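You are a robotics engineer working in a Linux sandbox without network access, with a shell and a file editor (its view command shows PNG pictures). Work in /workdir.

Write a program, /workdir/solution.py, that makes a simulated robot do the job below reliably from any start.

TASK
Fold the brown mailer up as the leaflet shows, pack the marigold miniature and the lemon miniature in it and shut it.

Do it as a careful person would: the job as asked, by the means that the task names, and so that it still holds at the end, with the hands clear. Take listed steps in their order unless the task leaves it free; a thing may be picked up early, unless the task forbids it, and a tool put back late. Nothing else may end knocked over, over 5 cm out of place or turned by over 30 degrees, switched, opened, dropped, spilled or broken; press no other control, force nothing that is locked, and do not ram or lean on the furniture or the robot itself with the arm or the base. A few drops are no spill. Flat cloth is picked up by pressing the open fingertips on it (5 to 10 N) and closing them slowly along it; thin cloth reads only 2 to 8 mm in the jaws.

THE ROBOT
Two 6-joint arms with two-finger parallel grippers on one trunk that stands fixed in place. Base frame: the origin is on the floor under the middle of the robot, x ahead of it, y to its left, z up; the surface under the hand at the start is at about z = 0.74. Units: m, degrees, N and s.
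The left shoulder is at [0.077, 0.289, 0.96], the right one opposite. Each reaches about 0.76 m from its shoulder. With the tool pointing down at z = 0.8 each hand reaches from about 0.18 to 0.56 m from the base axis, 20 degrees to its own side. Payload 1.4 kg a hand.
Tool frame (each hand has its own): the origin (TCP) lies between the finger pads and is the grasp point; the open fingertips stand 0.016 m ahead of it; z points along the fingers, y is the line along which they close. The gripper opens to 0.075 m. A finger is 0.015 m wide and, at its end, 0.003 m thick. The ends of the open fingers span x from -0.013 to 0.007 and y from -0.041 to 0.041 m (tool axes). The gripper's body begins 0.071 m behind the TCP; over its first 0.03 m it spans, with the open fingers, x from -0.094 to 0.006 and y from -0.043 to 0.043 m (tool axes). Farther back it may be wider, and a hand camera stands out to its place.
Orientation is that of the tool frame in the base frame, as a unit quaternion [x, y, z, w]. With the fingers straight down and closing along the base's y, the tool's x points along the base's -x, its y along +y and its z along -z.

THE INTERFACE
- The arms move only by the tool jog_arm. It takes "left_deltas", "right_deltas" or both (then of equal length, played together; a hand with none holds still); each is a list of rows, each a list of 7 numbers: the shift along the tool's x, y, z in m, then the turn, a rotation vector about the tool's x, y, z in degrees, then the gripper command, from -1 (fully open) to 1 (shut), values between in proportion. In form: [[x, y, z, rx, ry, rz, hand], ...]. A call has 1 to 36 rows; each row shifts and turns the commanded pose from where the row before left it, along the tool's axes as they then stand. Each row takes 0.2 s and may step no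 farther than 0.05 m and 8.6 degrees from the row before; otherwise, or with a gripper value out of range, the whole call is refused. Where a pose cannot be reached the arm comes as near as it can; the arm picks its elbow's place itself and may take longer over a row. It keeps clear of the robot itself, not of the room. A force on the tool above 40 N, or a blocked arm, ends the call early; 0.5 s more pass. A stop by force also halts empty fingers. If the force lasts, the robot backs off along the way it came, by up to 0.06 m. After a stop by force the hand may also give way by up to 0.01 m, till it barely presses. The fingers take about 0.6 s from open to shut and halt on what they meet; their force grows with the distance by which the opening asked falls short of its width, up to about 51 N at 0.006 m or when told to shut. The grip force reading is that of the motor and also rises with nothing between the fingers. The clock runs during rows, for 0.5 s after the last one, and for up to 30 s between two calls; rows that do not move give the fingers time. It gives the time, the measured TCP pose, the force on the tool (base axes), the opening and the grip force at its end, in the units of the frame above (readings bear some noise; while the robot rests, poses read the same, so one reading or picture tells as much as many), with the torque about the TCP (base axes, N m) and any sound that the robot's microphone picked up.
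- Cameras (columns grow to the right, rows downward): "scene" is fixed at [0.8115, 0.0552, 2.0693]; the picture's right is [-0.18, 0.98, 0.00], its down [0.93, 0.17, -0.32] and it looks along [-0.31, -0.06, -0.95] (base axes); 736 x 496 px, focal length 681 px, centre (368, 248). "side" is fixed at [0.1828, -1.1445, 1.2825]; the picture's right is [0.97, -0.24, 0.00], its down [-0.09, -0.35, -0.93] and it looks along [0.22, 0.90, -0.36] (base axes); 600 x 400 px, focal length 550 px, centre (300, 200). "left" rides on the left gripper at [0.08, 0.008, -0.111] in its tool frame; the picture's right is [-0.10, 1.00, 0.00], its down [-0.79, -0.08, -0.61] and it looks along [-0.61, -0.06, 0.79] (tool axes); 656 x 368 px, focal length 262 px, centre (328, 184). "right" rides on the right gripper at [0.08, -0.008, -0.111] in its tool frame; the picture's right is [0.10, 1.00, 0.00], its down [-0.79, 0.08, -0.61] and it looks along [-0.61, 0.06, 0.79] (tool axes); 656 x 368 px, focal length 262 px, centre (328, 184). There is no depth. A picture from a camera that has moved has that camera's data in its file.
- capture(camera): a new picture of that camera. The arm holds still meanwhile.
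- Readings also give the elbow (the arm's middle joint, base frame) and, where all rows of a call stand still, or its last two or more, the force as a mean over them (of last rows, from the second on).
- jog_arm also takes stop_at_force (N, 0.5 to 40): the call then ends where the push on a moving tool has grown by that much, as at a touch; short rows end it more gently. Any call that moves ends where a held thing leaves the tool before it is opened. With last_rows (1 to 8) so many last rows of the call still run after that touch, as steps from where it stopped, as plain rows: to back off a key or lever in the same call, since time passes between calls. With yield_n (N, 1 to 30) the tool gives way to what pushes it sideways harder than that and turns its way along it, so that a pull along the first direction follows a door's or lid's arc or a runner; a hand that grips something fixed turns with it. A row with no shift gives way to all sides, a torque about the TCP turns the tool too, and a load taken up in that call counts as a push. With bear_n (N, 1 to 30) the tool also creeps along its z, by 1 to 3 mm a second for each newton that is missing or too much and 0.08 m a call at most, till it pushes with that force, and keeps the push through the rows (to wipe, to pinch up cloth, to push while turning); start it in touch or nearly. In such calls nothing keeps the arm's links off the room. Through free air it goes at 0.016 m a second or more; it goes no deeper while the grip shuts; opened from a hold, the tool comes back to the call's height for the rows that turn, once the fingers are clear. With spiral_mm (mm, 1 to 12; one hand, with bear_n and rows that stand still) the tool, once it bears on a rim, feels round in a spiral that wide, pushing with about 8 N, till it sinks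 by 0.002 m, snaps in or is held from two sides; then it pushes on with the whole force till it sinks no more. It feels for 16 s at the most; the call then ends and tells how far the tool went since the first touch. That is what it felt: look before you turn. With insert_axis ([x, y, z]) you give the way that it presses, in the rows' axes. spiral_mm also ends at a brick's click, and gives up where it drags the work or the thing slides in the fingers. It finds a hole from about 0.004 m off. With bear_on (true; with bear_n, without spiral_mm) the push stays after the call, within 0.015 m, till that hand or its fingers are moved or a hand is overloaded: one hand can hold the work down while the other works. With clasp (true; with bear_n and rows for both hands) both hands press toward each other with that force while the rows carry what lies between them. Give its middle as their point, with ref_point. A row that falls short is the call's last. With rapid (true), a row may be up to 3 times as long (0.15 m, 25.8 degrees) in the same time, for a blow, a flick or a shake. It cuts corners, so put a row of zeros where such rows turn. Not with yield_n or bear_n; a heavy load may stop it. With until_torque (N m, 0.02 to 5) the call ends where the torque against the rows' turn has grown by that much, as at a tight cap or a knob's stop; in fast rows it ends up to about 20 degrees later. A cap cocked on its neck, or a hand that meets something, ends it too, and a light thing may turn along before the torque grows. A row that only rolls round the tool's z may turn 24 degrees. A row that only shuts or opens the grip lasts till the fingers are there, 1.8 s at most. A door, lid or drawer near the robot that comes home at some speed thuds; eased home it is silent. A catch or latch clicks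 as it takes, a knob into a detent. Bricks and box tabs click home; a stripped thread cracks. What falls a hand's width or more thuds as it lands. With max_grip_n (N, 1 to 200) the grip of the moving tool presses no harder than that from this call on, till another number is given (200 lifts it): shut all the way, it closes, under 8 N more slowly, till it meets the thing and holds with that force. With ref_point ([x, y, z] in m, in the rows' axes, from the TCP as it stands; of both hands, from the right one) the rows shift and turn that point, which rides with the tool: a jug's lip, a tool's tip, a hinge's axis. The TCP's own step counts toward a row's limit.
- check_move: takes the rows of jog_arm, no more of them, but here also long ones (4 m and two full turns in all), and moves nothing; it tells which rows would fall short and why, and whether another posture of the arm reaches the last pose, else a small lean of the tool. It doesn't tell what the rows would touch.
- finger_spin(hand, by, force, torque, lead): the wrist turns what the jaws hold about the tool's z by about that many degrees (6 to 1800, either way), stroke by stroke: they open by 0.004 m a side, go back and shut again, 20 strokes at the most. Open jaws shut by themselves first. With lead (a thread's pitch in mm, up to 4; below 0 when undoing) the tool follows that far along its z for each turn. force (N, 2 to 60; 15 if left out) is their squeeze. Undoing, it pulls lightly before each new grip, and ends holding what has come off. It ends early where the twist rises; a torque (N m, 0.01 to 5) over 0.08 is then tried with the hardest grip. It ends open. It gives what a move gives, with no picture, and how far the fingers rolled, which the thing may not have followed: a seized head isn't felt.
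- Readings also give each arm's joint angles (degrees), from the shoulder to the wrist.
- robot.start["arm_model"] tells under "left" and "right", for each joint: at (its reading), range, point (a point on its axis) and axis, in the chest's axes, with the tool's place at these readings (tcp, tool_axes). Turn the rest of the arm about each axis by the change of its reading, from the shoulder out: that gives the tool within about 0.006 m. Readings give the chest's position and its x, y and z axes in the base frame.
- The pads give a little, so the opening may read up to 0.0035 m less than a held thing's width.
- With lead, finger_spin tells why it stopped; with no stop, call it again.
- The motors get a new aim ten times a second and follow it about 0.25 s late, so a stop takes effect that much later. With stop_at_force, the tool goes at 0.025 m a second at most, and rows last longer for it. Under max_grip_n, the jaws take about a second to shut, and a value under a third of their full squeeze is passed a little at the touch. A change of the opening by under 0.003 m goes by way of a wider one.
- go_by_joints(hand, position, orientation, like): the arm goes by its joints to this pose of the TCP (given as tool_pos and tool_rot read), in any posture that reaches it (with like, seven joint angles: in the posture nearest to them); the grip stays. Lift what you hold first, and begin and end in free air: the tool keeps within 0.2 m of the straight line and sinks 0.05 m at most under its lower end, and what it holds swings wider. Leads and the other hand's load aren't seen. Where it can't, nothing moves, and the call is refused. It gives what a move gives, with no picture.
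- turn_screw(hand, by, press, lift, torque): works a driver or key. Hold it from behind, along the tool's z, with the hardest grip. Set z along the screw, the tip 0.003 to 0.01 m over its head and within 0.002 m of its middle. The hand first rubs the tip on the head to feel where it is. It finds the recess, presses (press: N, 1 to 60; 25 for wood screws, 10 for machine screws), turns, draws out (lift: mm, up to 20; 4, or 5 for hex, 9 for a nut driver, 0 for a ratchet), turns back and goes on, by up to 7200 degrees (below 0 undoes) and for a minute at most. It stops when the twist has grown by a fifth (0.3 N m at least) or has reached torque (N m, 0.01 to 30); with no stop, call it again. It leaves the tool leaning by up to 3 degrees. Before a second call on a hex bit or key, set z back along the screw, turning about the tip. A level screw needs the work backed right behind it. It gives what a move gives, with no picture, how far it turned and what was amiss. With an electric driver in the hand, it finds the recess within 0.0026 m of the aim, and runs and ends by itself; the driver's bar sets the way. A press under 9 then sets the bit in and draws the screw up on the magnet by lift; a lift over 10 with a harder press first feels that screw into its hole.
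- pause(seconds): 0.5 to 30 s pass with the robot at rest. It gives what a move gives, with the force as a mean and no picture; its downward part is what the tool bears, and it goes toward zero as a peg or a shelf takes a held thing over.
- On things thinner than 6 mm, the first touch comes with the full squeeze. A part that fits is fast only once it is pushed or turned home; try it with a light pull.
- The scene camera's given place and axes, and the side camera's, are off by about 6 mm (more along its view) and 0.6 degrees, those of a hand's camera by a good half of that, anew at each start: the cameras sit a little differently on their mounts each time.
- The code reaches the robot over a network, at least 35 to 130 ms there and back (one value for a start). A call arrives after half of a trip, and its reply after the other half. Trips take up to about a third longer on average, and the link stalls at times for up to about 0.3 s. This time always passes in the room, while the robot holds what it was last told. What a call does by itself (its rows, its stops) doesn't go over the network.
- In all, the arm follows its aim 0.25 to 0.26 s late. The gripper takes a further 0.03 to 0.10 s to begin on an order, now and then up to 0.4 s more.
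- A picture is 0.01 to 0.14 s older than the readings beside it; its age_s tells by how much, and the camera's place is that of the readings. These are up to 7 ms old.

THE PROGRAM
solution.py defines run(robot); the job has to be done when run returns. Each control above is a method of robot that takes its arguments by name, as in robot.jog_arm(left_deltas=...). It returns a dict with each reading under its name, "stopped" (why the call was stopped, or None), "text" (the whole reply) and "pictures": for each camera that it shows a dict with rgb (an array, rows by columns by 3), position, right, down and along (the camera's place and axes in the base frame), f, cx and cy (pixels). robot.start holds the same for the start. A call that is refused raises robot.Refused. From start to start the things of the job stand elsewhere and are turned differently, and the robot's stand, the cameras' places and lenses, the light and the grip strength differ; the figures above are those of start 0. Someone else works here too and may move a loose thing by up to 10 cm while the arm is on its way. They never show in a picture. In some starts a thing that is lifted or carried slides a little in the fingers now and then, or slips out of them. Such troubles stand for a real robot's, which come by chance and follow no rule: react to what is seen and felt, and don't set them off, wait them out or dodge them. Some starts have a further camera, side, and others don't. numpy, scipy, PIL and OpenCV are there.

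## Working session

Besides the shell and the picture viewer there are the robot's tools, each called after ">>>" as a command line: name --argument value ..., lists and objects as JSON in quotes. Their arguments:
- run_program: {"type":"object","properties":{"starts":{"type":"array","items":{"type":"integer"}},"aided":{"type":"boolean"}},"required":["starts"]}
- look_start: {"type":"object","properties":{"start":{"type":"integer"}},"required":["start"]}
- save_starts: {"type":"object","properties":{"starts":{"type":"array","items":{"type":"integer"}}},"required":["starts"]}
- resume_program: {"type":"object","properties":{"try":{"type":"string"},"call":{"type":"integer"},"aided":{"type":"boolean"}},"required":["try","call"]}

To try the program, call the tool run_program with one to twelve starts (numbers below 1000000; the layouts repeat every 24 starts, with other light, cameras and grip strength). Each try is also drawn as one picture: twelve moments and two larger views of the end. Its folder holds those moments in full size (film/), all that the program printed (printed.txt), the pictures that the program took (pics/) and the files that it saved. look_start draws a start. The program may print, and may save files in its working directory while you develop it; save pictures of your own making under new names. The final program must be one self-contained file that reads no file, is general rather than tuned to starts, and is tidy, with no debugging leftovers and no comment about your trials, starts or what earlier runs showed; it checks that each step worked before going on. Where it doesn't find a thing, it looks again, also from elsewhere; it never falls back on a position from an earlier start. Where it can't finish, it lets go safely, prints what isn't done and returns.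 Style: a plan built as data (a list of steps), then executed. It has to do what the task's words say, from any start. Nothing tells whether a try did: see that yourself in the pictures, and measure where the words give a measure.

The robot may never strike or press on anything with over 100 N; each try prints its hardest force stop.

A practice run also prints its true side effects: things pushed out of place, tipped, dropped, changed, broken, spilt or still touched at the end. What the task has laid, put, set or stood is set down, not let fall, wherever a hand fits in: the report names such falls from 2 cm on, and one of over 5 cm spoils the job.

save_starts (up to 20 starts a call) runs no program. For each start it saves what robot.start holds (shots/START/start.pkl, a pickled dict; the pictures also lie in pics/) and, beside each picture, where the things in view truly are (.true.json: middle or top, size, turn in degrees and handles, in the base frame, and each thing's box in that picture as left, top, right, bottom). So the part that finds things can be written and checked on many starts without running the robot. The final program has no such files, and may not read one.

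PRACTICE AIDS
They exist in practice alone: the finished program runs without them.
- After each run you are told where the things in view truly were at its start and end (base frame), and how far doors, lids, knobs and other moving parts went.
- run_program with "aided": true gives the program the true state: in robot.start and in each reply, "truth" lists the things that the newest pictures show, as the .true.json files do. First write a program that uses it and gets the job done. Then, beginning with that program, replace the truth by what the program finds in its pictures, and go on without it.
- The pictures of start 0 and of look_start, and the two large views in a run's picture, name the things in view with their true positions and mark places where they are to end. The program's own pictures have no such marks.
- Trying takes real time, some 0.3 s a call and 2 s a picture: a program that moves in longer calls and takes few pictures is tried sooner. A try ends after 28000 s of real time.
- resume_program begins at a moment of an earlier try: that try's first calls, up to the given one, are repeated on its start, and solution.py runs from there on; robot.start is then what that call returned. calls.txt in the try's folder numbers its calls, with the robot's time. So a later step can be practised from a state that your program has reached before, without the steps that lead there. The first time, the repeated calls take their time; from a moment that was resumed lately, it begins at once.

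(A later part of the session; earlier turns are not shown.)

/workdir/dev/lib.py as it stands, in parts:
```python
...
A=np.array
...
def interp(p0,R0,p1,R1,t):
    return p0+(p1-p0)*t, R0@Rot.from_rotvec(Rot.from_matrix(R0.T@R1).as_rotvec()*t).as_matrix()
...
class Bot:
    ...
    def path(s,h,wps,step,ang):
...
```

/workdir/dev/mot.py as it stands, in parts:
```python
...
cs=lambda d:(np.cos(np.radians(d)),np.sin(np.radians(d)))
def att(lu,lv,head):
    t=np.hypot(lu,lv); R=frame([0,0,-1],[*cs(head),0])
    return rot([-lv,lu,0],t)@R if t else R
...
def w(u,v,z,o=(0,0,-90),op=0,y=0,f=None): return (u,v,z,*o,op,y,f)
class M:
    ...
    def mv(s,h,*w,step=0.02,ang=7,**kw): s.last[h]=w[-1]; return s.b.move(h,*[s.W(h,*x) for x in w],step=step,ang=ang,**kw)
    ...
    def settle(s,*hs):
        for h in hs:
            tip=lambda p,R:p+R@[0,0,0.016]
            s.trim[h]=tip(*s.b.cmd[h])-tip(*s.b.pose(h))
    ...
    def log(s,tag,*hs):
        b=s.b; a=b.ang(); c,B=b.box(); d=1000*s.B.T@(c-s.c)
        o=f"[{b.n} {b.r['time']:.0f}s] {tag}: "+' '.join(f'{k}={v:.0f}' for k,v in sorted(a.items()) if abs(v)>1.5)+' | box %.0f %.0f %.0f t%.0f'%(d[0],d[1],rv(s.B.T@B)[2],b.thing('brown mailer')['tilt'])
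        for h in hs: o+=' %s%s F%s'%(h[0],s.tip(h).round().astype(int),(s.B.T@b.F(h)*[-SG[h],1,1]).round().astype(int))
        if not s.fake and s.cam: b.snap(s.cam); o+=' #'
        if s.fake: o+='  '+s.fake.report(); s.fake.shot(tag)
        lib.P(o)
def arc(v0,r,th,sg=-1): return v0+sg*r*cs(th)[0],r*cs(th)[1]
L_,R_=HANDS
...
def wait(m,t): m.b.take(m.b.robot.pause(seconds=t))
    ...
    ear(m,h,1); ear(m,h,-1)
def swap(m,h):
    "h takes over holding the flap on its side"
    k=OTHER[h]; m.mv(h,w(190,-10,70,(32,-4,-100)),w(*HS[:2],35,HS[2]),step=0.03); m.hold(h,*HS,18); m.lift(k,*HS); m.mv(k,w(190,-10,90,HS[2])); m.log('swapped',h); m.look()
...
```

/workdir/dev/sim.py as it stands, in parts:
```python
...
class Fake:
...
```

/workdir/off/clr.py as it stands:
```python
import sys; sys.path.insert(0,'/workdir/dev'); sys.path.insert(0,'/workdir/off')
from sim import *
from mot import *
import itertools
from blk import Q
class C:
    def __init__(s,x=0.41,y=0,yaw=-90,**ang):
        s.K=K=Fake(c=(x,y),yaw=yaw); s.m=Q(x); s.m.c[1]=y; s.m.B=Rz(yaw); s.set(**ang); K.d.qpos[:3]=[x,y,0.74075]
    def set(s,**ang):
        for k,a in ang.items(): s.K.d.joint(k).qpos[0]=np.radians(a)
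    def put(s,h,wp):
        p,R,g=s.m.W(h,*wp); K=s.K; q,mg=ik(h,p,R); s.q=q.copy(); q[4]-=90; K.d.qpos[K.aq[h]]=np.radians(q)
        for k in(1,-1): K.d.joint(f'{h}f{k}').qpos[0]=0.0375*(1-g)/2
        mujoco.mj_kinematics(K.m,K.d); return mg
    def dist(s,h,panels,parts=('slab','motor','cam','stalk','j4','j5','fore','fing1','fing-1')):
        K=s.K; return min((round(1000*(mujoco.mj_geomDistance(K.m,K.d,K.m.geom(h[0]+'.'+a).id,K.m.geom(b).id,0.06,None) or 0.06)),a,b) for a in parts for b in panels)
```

```bash
cd /workdir; paste /tmp/a.txt /tmp/b.txt /tmp/c.txt | tr -d "' " | tr '\t' ' '
```

```text
-20 -20 -20
((24,0,255),(20,fing1,rw),30) ((0,0,225),(20,fing1,F),45) ((24,0,235),(24,fing1,rw),38)
((32,0,255),(24,slab,rw),35) ((0,0,210),(20,fing1,F),31) ((24,0,220),(20,cam,rw),41)
((40,0,270),(18,slab,rw),36) ((0,0,195),(21,fing1,F),15) ((24,8,220),(20,stalk,rw),14)
((40,0,255),(28,fing1,B),38) ((8,0,225),(25,fing1,F),49) ((24,-8,220),(18,fing1,rw),55)
20 20 20
((40,8,255),(22,slab,rw),26) ((0,0,225),(19,slab,rw),48) ((24,0,205),(20,fing1,rw),42)
((40,-16,255),(21,slab,rw),51) ((0,0,210),(26,fing1,F),33) ((24,8,235),(18,fing1,rw),27)
((32,-32,255),(18,slab,rw),43) ((0,0,195),(27,fing-1,F),18) ((24,8,220),(22,fing1,rw),30)
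((40,-24,270),(19,slab,rw),51) ((8,0,225),(27,fing1,F),51) ((24,-8,190),(20,fing1,rw),25)
55 55 55
((40,-16,255),(18,slab,rw),52) ((8,0,210),(23,slab,rw),37) ((32,0,190),(24,fing1,rw),28)
((40,-24,255),(23,slab,rw),46) ((8,0,195),(27,fing-1,F),22) ((32,8,205),(20,fing1,rw),40)
((48,0,270),(19,slab,rw),40) ((0,-8,210),(25,fing-1,F),31) ((32,-8,190),(21,slab,rw),25)
((48,0,255),(21,slab,rw),40) ((0,-8,195),(23,fing-1,F),16) ((24,-24,205),(19,slab,rw),35)
90 90 90
((48,-24,255),(19,slab,rw),43) ((8,0,195),(18,slab,rw),20) ((8,-24,190),(19,slab,rw),13)
((24,-48,255),(19,fing-1,rfe),27) ((8,-8,210),(18,slab,rw),33) ((16,-24,190),(21,slab,rw),15)
((16,-48,270),(17,fing-1,rfe),31) ((8,-8,195),(19,fing-1,F),18) ((24,-24,205),(20,slab,rw),31)
((16,-48,255),(17,fing-1,rfe),29) ((16,0,195),(20,fing1,rbe),23) ((24,-24,190),(23,slab,rfe),16)
125 125 125
((0,-48,270),(17,fing-1,F),44) ((24,0,195),(20,fing-1,F),22) ((16,-24,190),(20,slab,rfe),12)
((8,-48,270),(16,fing-1,F),38) ((32,0,195),(18,fing1,rbe),24) ((24,-24,190),(17,slab,rfe),13)
((16,-48,270),(16,fing1,F),34) ((16,0,195),(16,fing1,rbe),19) ((32,-24,190),(15,slab,rfe),13)
((24,-48,270),(16,fing1,F),31) ((32,-8,195),(16,fing-1,F),21) ((8,-24,190),(14,slab,rw),10)
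155 155 155
((0,-48,270),(13,slab,L),48) ((32,8,195),(15,fing-1,F),24) ((8,-32,190),(12,slab,rw),9)
((8,-48,270),(11,slab,rw),43) ((40,8,195),(14,fing-1,F),26) ((16,-32,190),(12,slab,F),10)
((16,-48,270),(9,slab,rw),38) ((32,8,210),(13,fing1,rbe),39) ((24,-32,190),(11,slab,F),11)
((24,-48,270),(8,slab,rw),35) ((40,8,210),(11,slab,ri),41) ((32,-32,190),(10,slab,ri),10)
```

```bash
cd /workdir; python - <<'E'
s=open('dev/mot.py').read()
i=s.index('EAR={'); j=s.index('def swap')
s=s[:i]+'''EARS={'a':((-20,26,4,205),(20,26,0,205),(55,28,-8,198),(90,20,-22,194),(125,16,-27,192),(152,12,-31,191)),
 'b':((-20,30,0,255),(20,38,-8,255),(55,40,-22,255),(90,26,-42,260),(125,10,-47,268),(152,5,-48,270)),
 'f':((-20,8,-4,205),(20,8,-4,205),(55,10,-4,203),(90,16,-2,198),(125,26,0,196),(152,32,6,196))}
EAR={1:'a',-1:'f'}; ER=[31,34]
def ear(m,h,sv):
    "sv=1: back ear, -1: front ear"
    def pt(a,lu,lv,hd,f=0,dz=0,out=0):
        c,s=cs(a); n=A([s,sv*c,0]); d=0.75-(A([[x,y,0] for x in(-7,6) for y in(-3,3)])@att(lu,lv,hd).T@n).min(); r=np.interp(a,(55,152),ER)+out
        return w(*(A([88.3,sv*53.5,14+dz])+r*A([c,-sv*s,0])+d*n),(lu,lv,hd),f=-f*n)
    E=EARS[EAR[sv]]; arc=[pt(*e,2*(e[0]>0)) for e in E]
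    if sv>0: m.mv(h,w(195,50,70,E[0][1:]),w(175,84,50,E[0][1:]),w(160,86,18,E[0][1:]),step=0.025); m.settle(h); m.mv(h,w(122,84,14,E[0][1:]),step=0.012)
    else: m.mv(h,w(165,-30,75,E[0][1:]),w(125,-84,72,E[0][1:]),w(122,-84,18,E[0][1:]),step=0.025); m.settle(h)
    m.mv(h,*arc[:4],step=0.007); m.log('90',h)
    m.mv(h,*arc[4:],step=0.005); m.log('top',h); wait(m,4)
    m.mv(h,pt(*E[4]),pt(*E[3]),pt(*E[2]),step=0.008); m.mv(h,w(165,sv*10,70,E[2][1:])); m.log('off',h)
def E1(m,h=R_):
    m.mv(h,w(170,-50,100,(25,-8,-60)),w(195,-10,90,(30,0,-120)),step=0.04)
    ear(m,h,1); ear(m,h,-1)
'''+s[j:]
open('dev/mot.py','w').write(s)
E
cat > off/mc.py <<'E'
"mc.py stages n setup key=val: offline Monte-Carlo; prints chosen log lines"
import sys,os,re; sys.path.insert(0,'/workdir/dev'); os.chdir('/workdir/off')
from sim import *
import lib,mot,multiprocessing as mp
a=dict(yaw=-90,x=0.42,y=0,ang=None,err=1.5,show='top|off',keys=None)
for s in sys.argv[4:]: k,v=s.split('=',1); a[k]=eval(v)
exec(sys.argv[3],vars(mot))
def one(seed):
    L=[]; lib.P=mot.P=lambda *x:L.append(' '.join(map(str,x)))
    rng=np.random.default_rng(seed+99); ang={k:(v() if callable(v) else rng.uniform(*v) if isinstance(v,tuple) else v) for k,v in (a['ang'] or {}).items()}
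    r=Fake(c=(a['x']+rng.uniform(-.02,.02),a['y']+rng.uniform(-.02,.02)),yaw=a['yaw']+rng.uniform(-4,4),seed=seed,ang=ang,err=a['err']); m=mot.M(Bot(r),r); r.shot=lambda t:None
    for st in sys.argv[1].split(','):
        n,*arg=st.split(':'); getattr(mot,n)(m,*[eval(x) if x[-1].isdigit() else x for x in arg])
    o=[]
    for l in L:
        if re.search(r'\] ('+a['show']+')',l): o.append(l.split('] ')[1].split(':')[0]+' '+' '.join(x for x in l.split('|')[0].split() if x.split('=')[0] in a['keys']))
        if 'UNREACH' in l: o.append('UNREACH')
    T={}
    for l in L:
        for k,v in re.findall(r'([lr]\.\w+:\w+)=(\d+)',l): T[k]=max(T.get(k,0),int(v))
    return ' | '.join(o)+'  '+' '.join(f'{k}={v}' for k,v in T.items() if ('.f:' not in k or 6<v) and not re.search('f:(li|ri|base|table)',k))
with mp.Pool(2) as p: print('\n'.join(p.map(one,range(int(sys.argv[2])))))
E
for e in a b; do python off/mc.py holdflap:left,E1:right 8 "EAR[1]='$e'" "ang={'F':(78,90),'B':(70,90),'L':(3,12),'rfe':-8,'rbe':-8}" "keys=('B','rbe','rfe')"| cut -c1-200; echo; done
```

```text
top B=77 rbe=143 rfe=-8 | off B=72 rbe=80 rfe=-8 | top B=69 rbe=80 rfe=28 | off B=67 rbe=80 rfe=9  r.slab:rw=13 r.f:rfe=15 r.f:ro=24 r.f:F=12
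top B=76 rbe=154 rfe=-8 | off B=75 rbe=96 rfe=-8 | top B=70 rbe=96 rfe=22 | off B=67 rbe=96 rfe=10  r.slab:rw=16 r.f:rfe=18 r.f:ro=32 r.f:F=8
top B=79 rbe=154 rfe=-8 | off B=70 rbe=87 rfe=-8 | top B=68 rbe=87 rfe=149 | off B=67 rbe=87 rfe=84  
top B=74 rbe=158 rfe=-8 | off B=74 rbe=89 rfe=-8 | top B=70 rbe=89 rfe=142 | off B=67 rbe=89 rfe=79  r.slab:rw=15
top B=70 rbe=147 rfe=-8 | off B=66 rbe=85 rfe=-8 | top B=63 rbe=85 rfe=24 | off B=60 rbe=85 rfe=7  r.f:rfe=19 r.f:ro=28
top B=78 rbe=161 rfe=-8 | off B=77 rbe=98 rfe=-8 | top B=72 rbe=98 rfe=150 | off B=70 rbe=98 rfe=91  r.slab:rw=14
top B=89 rbe=89 rfe=-8 | off B=90 rbe=49 rfe=-8 | top B=84 rbe=49 rfe=138 | off B=81 rbe=49 rfe=78  r.f:rbe=30 r.cam:rw=1 r.cam:T=1 r.slab:rw=40
top B=65 rbe=149 rfe=-8 | off B=60 rbe=92 rfe=-8 | top B=58 rbe=92 rfe=29 | off B=56 rbe=92 rfe=12  r.f:rfe=20 r.f:ro=21

top B=71 rbe=150 rfe=-8 | off B=67 rbe=84 rfe=-8 | top B=65 rbe=84 rfe=27 | off B=64 rbe=84 rfe=8  r.slab:rw=1 r.f:rfe=12 r.f:ro=25 r.f:F=10
top B=70 rbe=154 rfe=-8 | off B=67 rbe=96 rfe=-8 | top B=66 rbe=96 rfe=22 | off B=64 rbe=96 rfe=10  r.slab:rw=10 r.f:rfe=18 r.f:ro=32 r.f:F=8
top B=68 rbe=152 rfe=-8 | off B=63 rbe=85 rfe=-8 | top B=61 rbe=85 rfe=154 | off B=61 rbe=85 rfe=87  r.slab:rw=7 r.f:ro=14
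top B=70 rbe=176 rfe=-8 | off B=87 rbe=100 rfe=-9 | top B=80 rbe=100 rfe=14 | off B=74 rbe=100 rfe=4  r.slab:rw=31 r.slab:L=15 r.slab:rfe=1 r.f:F=7
top B=63 rbe=151 rfe=-8 | off B=60 rbe=88 rfe=-8 | top B=57 rbe=88 rfe=23 | off B=56 rbe=88 rfe=6  r.slab:rw=10 r.f:rfe=17 r.f:ro=33 r.f:F=7
top B=75 rbe=163 rfe=-8 | off B=72 rbe=100 rfe=-8 | top B=70 rbe=100 rfe=145 | off B=71 rbe=99 rfe=88  r.slab:rw=0
top B=81 rbe=162 rfe=-8 | off B=77 rbe=92 rfe=-8 | top B=76 rbe=92 rfe=147 | off B=77 rbe=92 rfe=83  
top B=59 rbe=152 rfe=-8 | off B=55 rbe=92 rfe=-8 | top B=52 rbe=92 rfe=29 | off B=51 rbe=92 rfe=12  r.slab:rw=6 r.f:rfe=19 r.f:ro=21 r.f:F=10
```

```bash
cd /workdir; python - <<'E'
s=open('dev/mot.py').read()
i=s.index('EARS={'); j=s.index('def ear(')
s=s[:i]+'''EARS={'b':((-20,46,0,260),(20,47,-12,258),(50,44,-28,255),(70,36,-41,255),(90,26,-46,260),(125,10,-49,268),(152,5,-50,270)),
 'f':((-20,48,-8,-20),(20,48,-8,-18),(50,49,-8,-10),(70,50,-8,-5),(90,50,-6,0),(125,48,0,5),(152,44,6,5))}
EAR={1:'b',-1:'f'}; ER=[30,34]
'''+s[j:]
s=s.replace("m.mv(h,*arc[:4],step=0.007); m.log('90',h)\n    m.mv(h,*arc[4:],step=0.005)","m.mv(h,*arc[:3],step=0.007); m.log('50',h)\n    m.mv(h,*arc[3:5],step=0.007,ang=4); m.log('90',h)\n    m.mv(h,*arc[5:],step=0.005)")
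s=s.replace("m.mv(h,pt(*E[4]),pt(*E[3]),pt(*E[2]),step=0.008); m.mv(h,w(165,sv*10,70,E[2][1:])); m.log('off',h)","m.mv(h,pt(*E[5]),pt(*E[4]),pt(*E[3]),step=0.008); m.mv(h,w(150,10 if sv>0 else -25,40,E[3][1:])); m.log('off',h)")
s=s.replace("m.mv(h,w(165,-30,75,E[0][1:]),w(125,-84,72,E[0][1:]),w(122,-84,18,E[0][1:]),step=0.025); m.settle(h)","m.mv(h,w(175,-10,50,(45,-20,-60)),w(172,-50,35,E[0][1:]),w(165,-84,18,E[0][1:]),step=0.025); m.settle(h); m.mv(h,w(122,-82,14,E[0][1:]),step=0.012)")
s=s.replace("m.mv(h,w(170,-50,100,(25,-8,-60)),w(195,-10,90,(30,0,-120)),step=0.04)","m.mv(h,w(170,-50,100,(25,-8,-60)),w(195,-10,80,(38,-4,-90)),step=0.04)")
open('dev/mot.py','w').write(s)
s=open('off/mc.py').read()
s=s.replace("T[k]=max(T.get(k,0),int(v))","T[k]=max(T.get(k,(0,)),(int(v),l.split('] ')[1].split(':')[0]))").replace("f'{k}={v}' for k,v in T.items() if ('.f:' not in k or 6<v)","f'{k}={v[0]}@{v[-1]}' for k,v in T.items() if ('.f:' not in k or 6<v[0])")
s=s.replace("' '+' '.join(x for x in l.split('|')[0].split() if x.split('=')[0] in a['keys']))","' '+' '.join(dict(x.split('=') for x in l.split('|')[0].split() if '=' in x).get(k,'0') for k in a['keys']))")
open('off/mc.py','w').write(s)
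E
python off/mc.py holdflap:left,E1:right 14 "" "ang={'F':(76,90),'B':(70,90),'L':(3,12),'rfe':-8,'rbe':-8}" "keys=('B','F','rbe','rfe')"| cut -c1-200
```

```text
top 83 81 110 -8 | off 78 81 60 -8 | top 74 80 60 145 | off 74 73 60 81  r.cam:table=23@90 r.f:rfe=10@50 r.f:ro=8@top
top 73 86 158 -8 | off 70 86 98 -8 | top 68 107 98 19 | off 66 92 98 13  r.f:rfe=19@90 r.f:ro=33@off
top 68 88 154 -8 | off 64 87 87 -8 | top 60 108 87 16 | off 60 95 87 6  r.f:ro=28@top r.f:rfe=23@90
top 50 85 101 -6 | off 80 83 55 -6 | top 74 97 55 10 | off 70 83 54 2  r.f:rbe=27@off r.slab:rw=38@top r.slab:L=18@top r.stalk:rfe=7@top r.f:ro=12@off
top 62 78 152 -8 | off 59 78 88 -8 | top 56 105 88 17 | off 53 85 88 3  r.f:rfe=31@top r.f:ro=17@top r.f:F=32@off
top 75 86 163 -8 | off 72 86 100 -8 | top 70 113 100 14 | off 69 92 100 3  r.f:rfe=42@off r.f:ro=35@off r.f:F=23@off
top 81 84 164 -8 | off 78 83 93 -8 | top 76 111 93 15 | off 76 90 93 5  r.f:rfe=19@top r.f:ro=31@top
top 60 88 150 -8 | off 56 87 92 -8 | top 52 106 91 16 | off 49 94 91 8  r.f:ro=31@off r.f:rfe=26@off r.f:F=10@off
top 72 83 162 -8 | off 69 82 101 -8 | top 67 113 101 16 | off 66 88 101 13  r.f:rfe=14@off r.f:ro=40@top
top 72 86 146 -8 | off 68 86 81 -8 | top 63 112 81 17 | off 62 94 81 6  r.f:rfe=17@top r.f:ro=27@top
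top 80 82 155 -8 | off 76 82 86 -8 | top 73 111 86 16 | off 72 89 86 11  r.f:ro=35@top r.f:rfe=15@off
top 72 87 149 -8 | off 68 87 86 -8 | top 65 110 86 20 | off 65 94 86 14  r.f:ro=38@top r.f:rfe=16@off
top 64 76 154 -8 | off 61 75 96 -8 | top 59 76 96 150 | off 58 72 96 93  r.cam:table=3@90
top 76 76 163 -8 | off 73 75 100 -8 | top 72 77 100 150 | off 72 72 100 92  
```

```bash
cd /workdir; cat > off/k5.py <<'E'
from clr import *
import sys
sv=int(sys.argv[1]); E_='rbe' if sv>0 else 'rfe'; OE='rfe' if sv>0 else 'rbe'
cc=[C(x=0.39,B=90,L=8,F=87),C(x=0.44,B=75,L=4,F=80)]
AS=(-20,10,35,60,80,100,125,152); layers=[]
cand=[o for o in itertools.product(range(-8,50,8),range(-48,25,8),list(range(180,361,15))+[375]) if np.hypot(*o[:2])<=54]
Rs={o:att(*o) for o in cand}
for a in AS:
    co,s=cs(a); n=A([s,sv*co,0]); e=A([co,-sv*s,0]); out={}; r=np.interp(a,(55,152),(30,34))
    for c in cc: c.set(**{E_:a,OE:-8 if sv>0 else 90})
    for o in cand:
        R=Rs[o]; K=A([[x,y,0] for x in(-7,6) for y in(-3,3)])@R.T; d=0.75-(K@n).min()
        up=A([[0,0,-1],[-0.65,0,-0.76]])@R.T; tf=np.degrees(np.arcsin((up@n).min()))
        if a<0: tf+=12
        if tf<0: continue
        t=A([88.3,sv*53.5,6-K[:,2].min()])+r*e+d*n; sc=[(tf/12,'tip')]
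        for c in cc:
            mg=c.put(R_,w(*t,o)); sc.append((mg/10,'joint'))
            if mg<4: break
            d1=c.dist(R_,('L','rw','T','F','B',OE,E_,'table'),('slab','motor','cam','stalk','j4','j5')); d2=c.dist(R_,('L','rw','F','B',OE),('fing1','fing-1'))
            sc+=[(d1[0]/18,d1),(d2[0]/10,d2)]
            if min(x[0] for x in sc)<0.2: break
        b=min(sc,key=lambda x:x[0])
        if b[0]>0.2: out[o]=b
    layers.append(out); print(a,len(out),sorted(((round(v[0],2),k) for k,v in out.items()))[::-1][:3])
best={o:(max(0,1.2-v[0])**2*100,[o]) for o,v in layers[0].items()}
for L in layers[1:]:
    K=list(best); Q_=Rot.from_matrix([Rs[k] for k in K]); c0=A([best[k][0] for k in K]); nb={}
    for o,v in L.items():
        d=np.degrees((Q_.inv()*Rot.from_matrix(Rs[o])).magnitude()); c=c0+(d/15)**2*2; i=c.argmin(); nb[o]=(c[i]+max(0,1.2-v[0])**2*100,best[K[i]][1]+[o])
    best=nb
c,p=min(best.values()); print(round(c)); [print(a,o,round(L[o][0],2),L[o][1]) for a,o,L in zip(AS,p,layers)]
E
cd off; (python k5.py 1 > /tmp/a.txt & python k5.py -1 > /tmp/b.txt; wait); cat /tmp/a.txt /tmp/b.txt | sed 's/np.float64//g' | tr -d "'"
```

```text
-20 28 [((0.69), (32, 8, 240)), (0.67, (32, 8, 225)), (0.67, (32, 8, 210))]
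10 63 [((1.21), (48, 8, 285)), ((1.21), (48, 8, 270)), ((1.07), (32, 8, 210))]
35 104 [(1.44, (48, -8, 255)), (1.39, (48, -8, 270)), (1.33, (48, 0, 270))]
60 122 [(1.44, (48, -24, 255)), (1.44, (32, -8, 180)), (1.39, (48, -16, 255))]
80 123 [(1.56, (40, -32, 240)), (1.5, (32, -32, 225)), (1.5, (32, -40, 240))]
100 105 [(1.67, (40, -32, 240)), (1.22, (40, -32, 225)), (1.17, (48, -24, 240))]
125 63 [(1.33, (32, -32, 210)), (0.89, (40, -32, 225)), (0.78, (8, -48, 270))]
152 48 [(0.78, (32, -24, 375)), ((0.55), (0, -48, 270)), (0.5, (8, -24, 375))]
102
-20 (32, 8, 210) 0.67 (12, cam, rw)
10 (32, 8, 210) 1.07 tip
35 (40, -8, 225) 1.06 (19, slab, table)
60 (40, -24, 225) 1.22 (22, slab, table)
80 (40, -32, 225) 1.22 (22, slab, table)
100 (40, -32, 225) 1.22 (22, slab, table)
125 (32, -32, 210) 1.33 (24, slab, table)
152 (24, -32, 195) 0.44 (8, slab, rfe)
-20 271 [(2.1, (8, -40, 375)), ((2.07), (16, -32, 375)), (2.0, (16, -24, 375))]
10 234 [(1.83, (-8, -48, 210)), ((1.76), (40, -16, 375)), ((1.7), (40, -24, 360))]
35 308 [(2.22, (24, -16, 195)), ((2.21), (24, -24, 210)), (2.2, (8, -32, 210))]
60 358 [((2.4), (24, -16, 210)), (2.4, (24, -24, 225)), (2.4, (24, -24, 210))]
80 297 [((2.27), (24, -24, 225)), (2.2, (24, -24, 210)), (2.2, (24, -32, 210))]
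100 216 [((1.84), (24, -8, 195)), (1.8, (32, -24, 225)), (1.8, (32, -32, 225))]
125 118 [(1.5, (32, -8, 195)), (1.4, (32, -8, 210)), (1.33, (32, 0, 195))]
152 58 [(1.0, (32, 0, 210)), (1.0, (32, 0, 195)), (0.94, (32, 8, 195))]
9
-20 (0, -40, 210) 1.16 tip
10 (8, -40, 210) 1.47 joint
35 (16, -40, 210) 1.5 joint
60 (24, -32, 210) 2.16 joint
80 (32, -24, 210) 1.5 (27, slab, table)
100 (32, -16, 210) 1.61 (29, slab, table)
125 (32, -8, 210) 1.4 (14, fing1, rbe)
152 (32, 0, 210) 1.0 (18, j5, rw)
```

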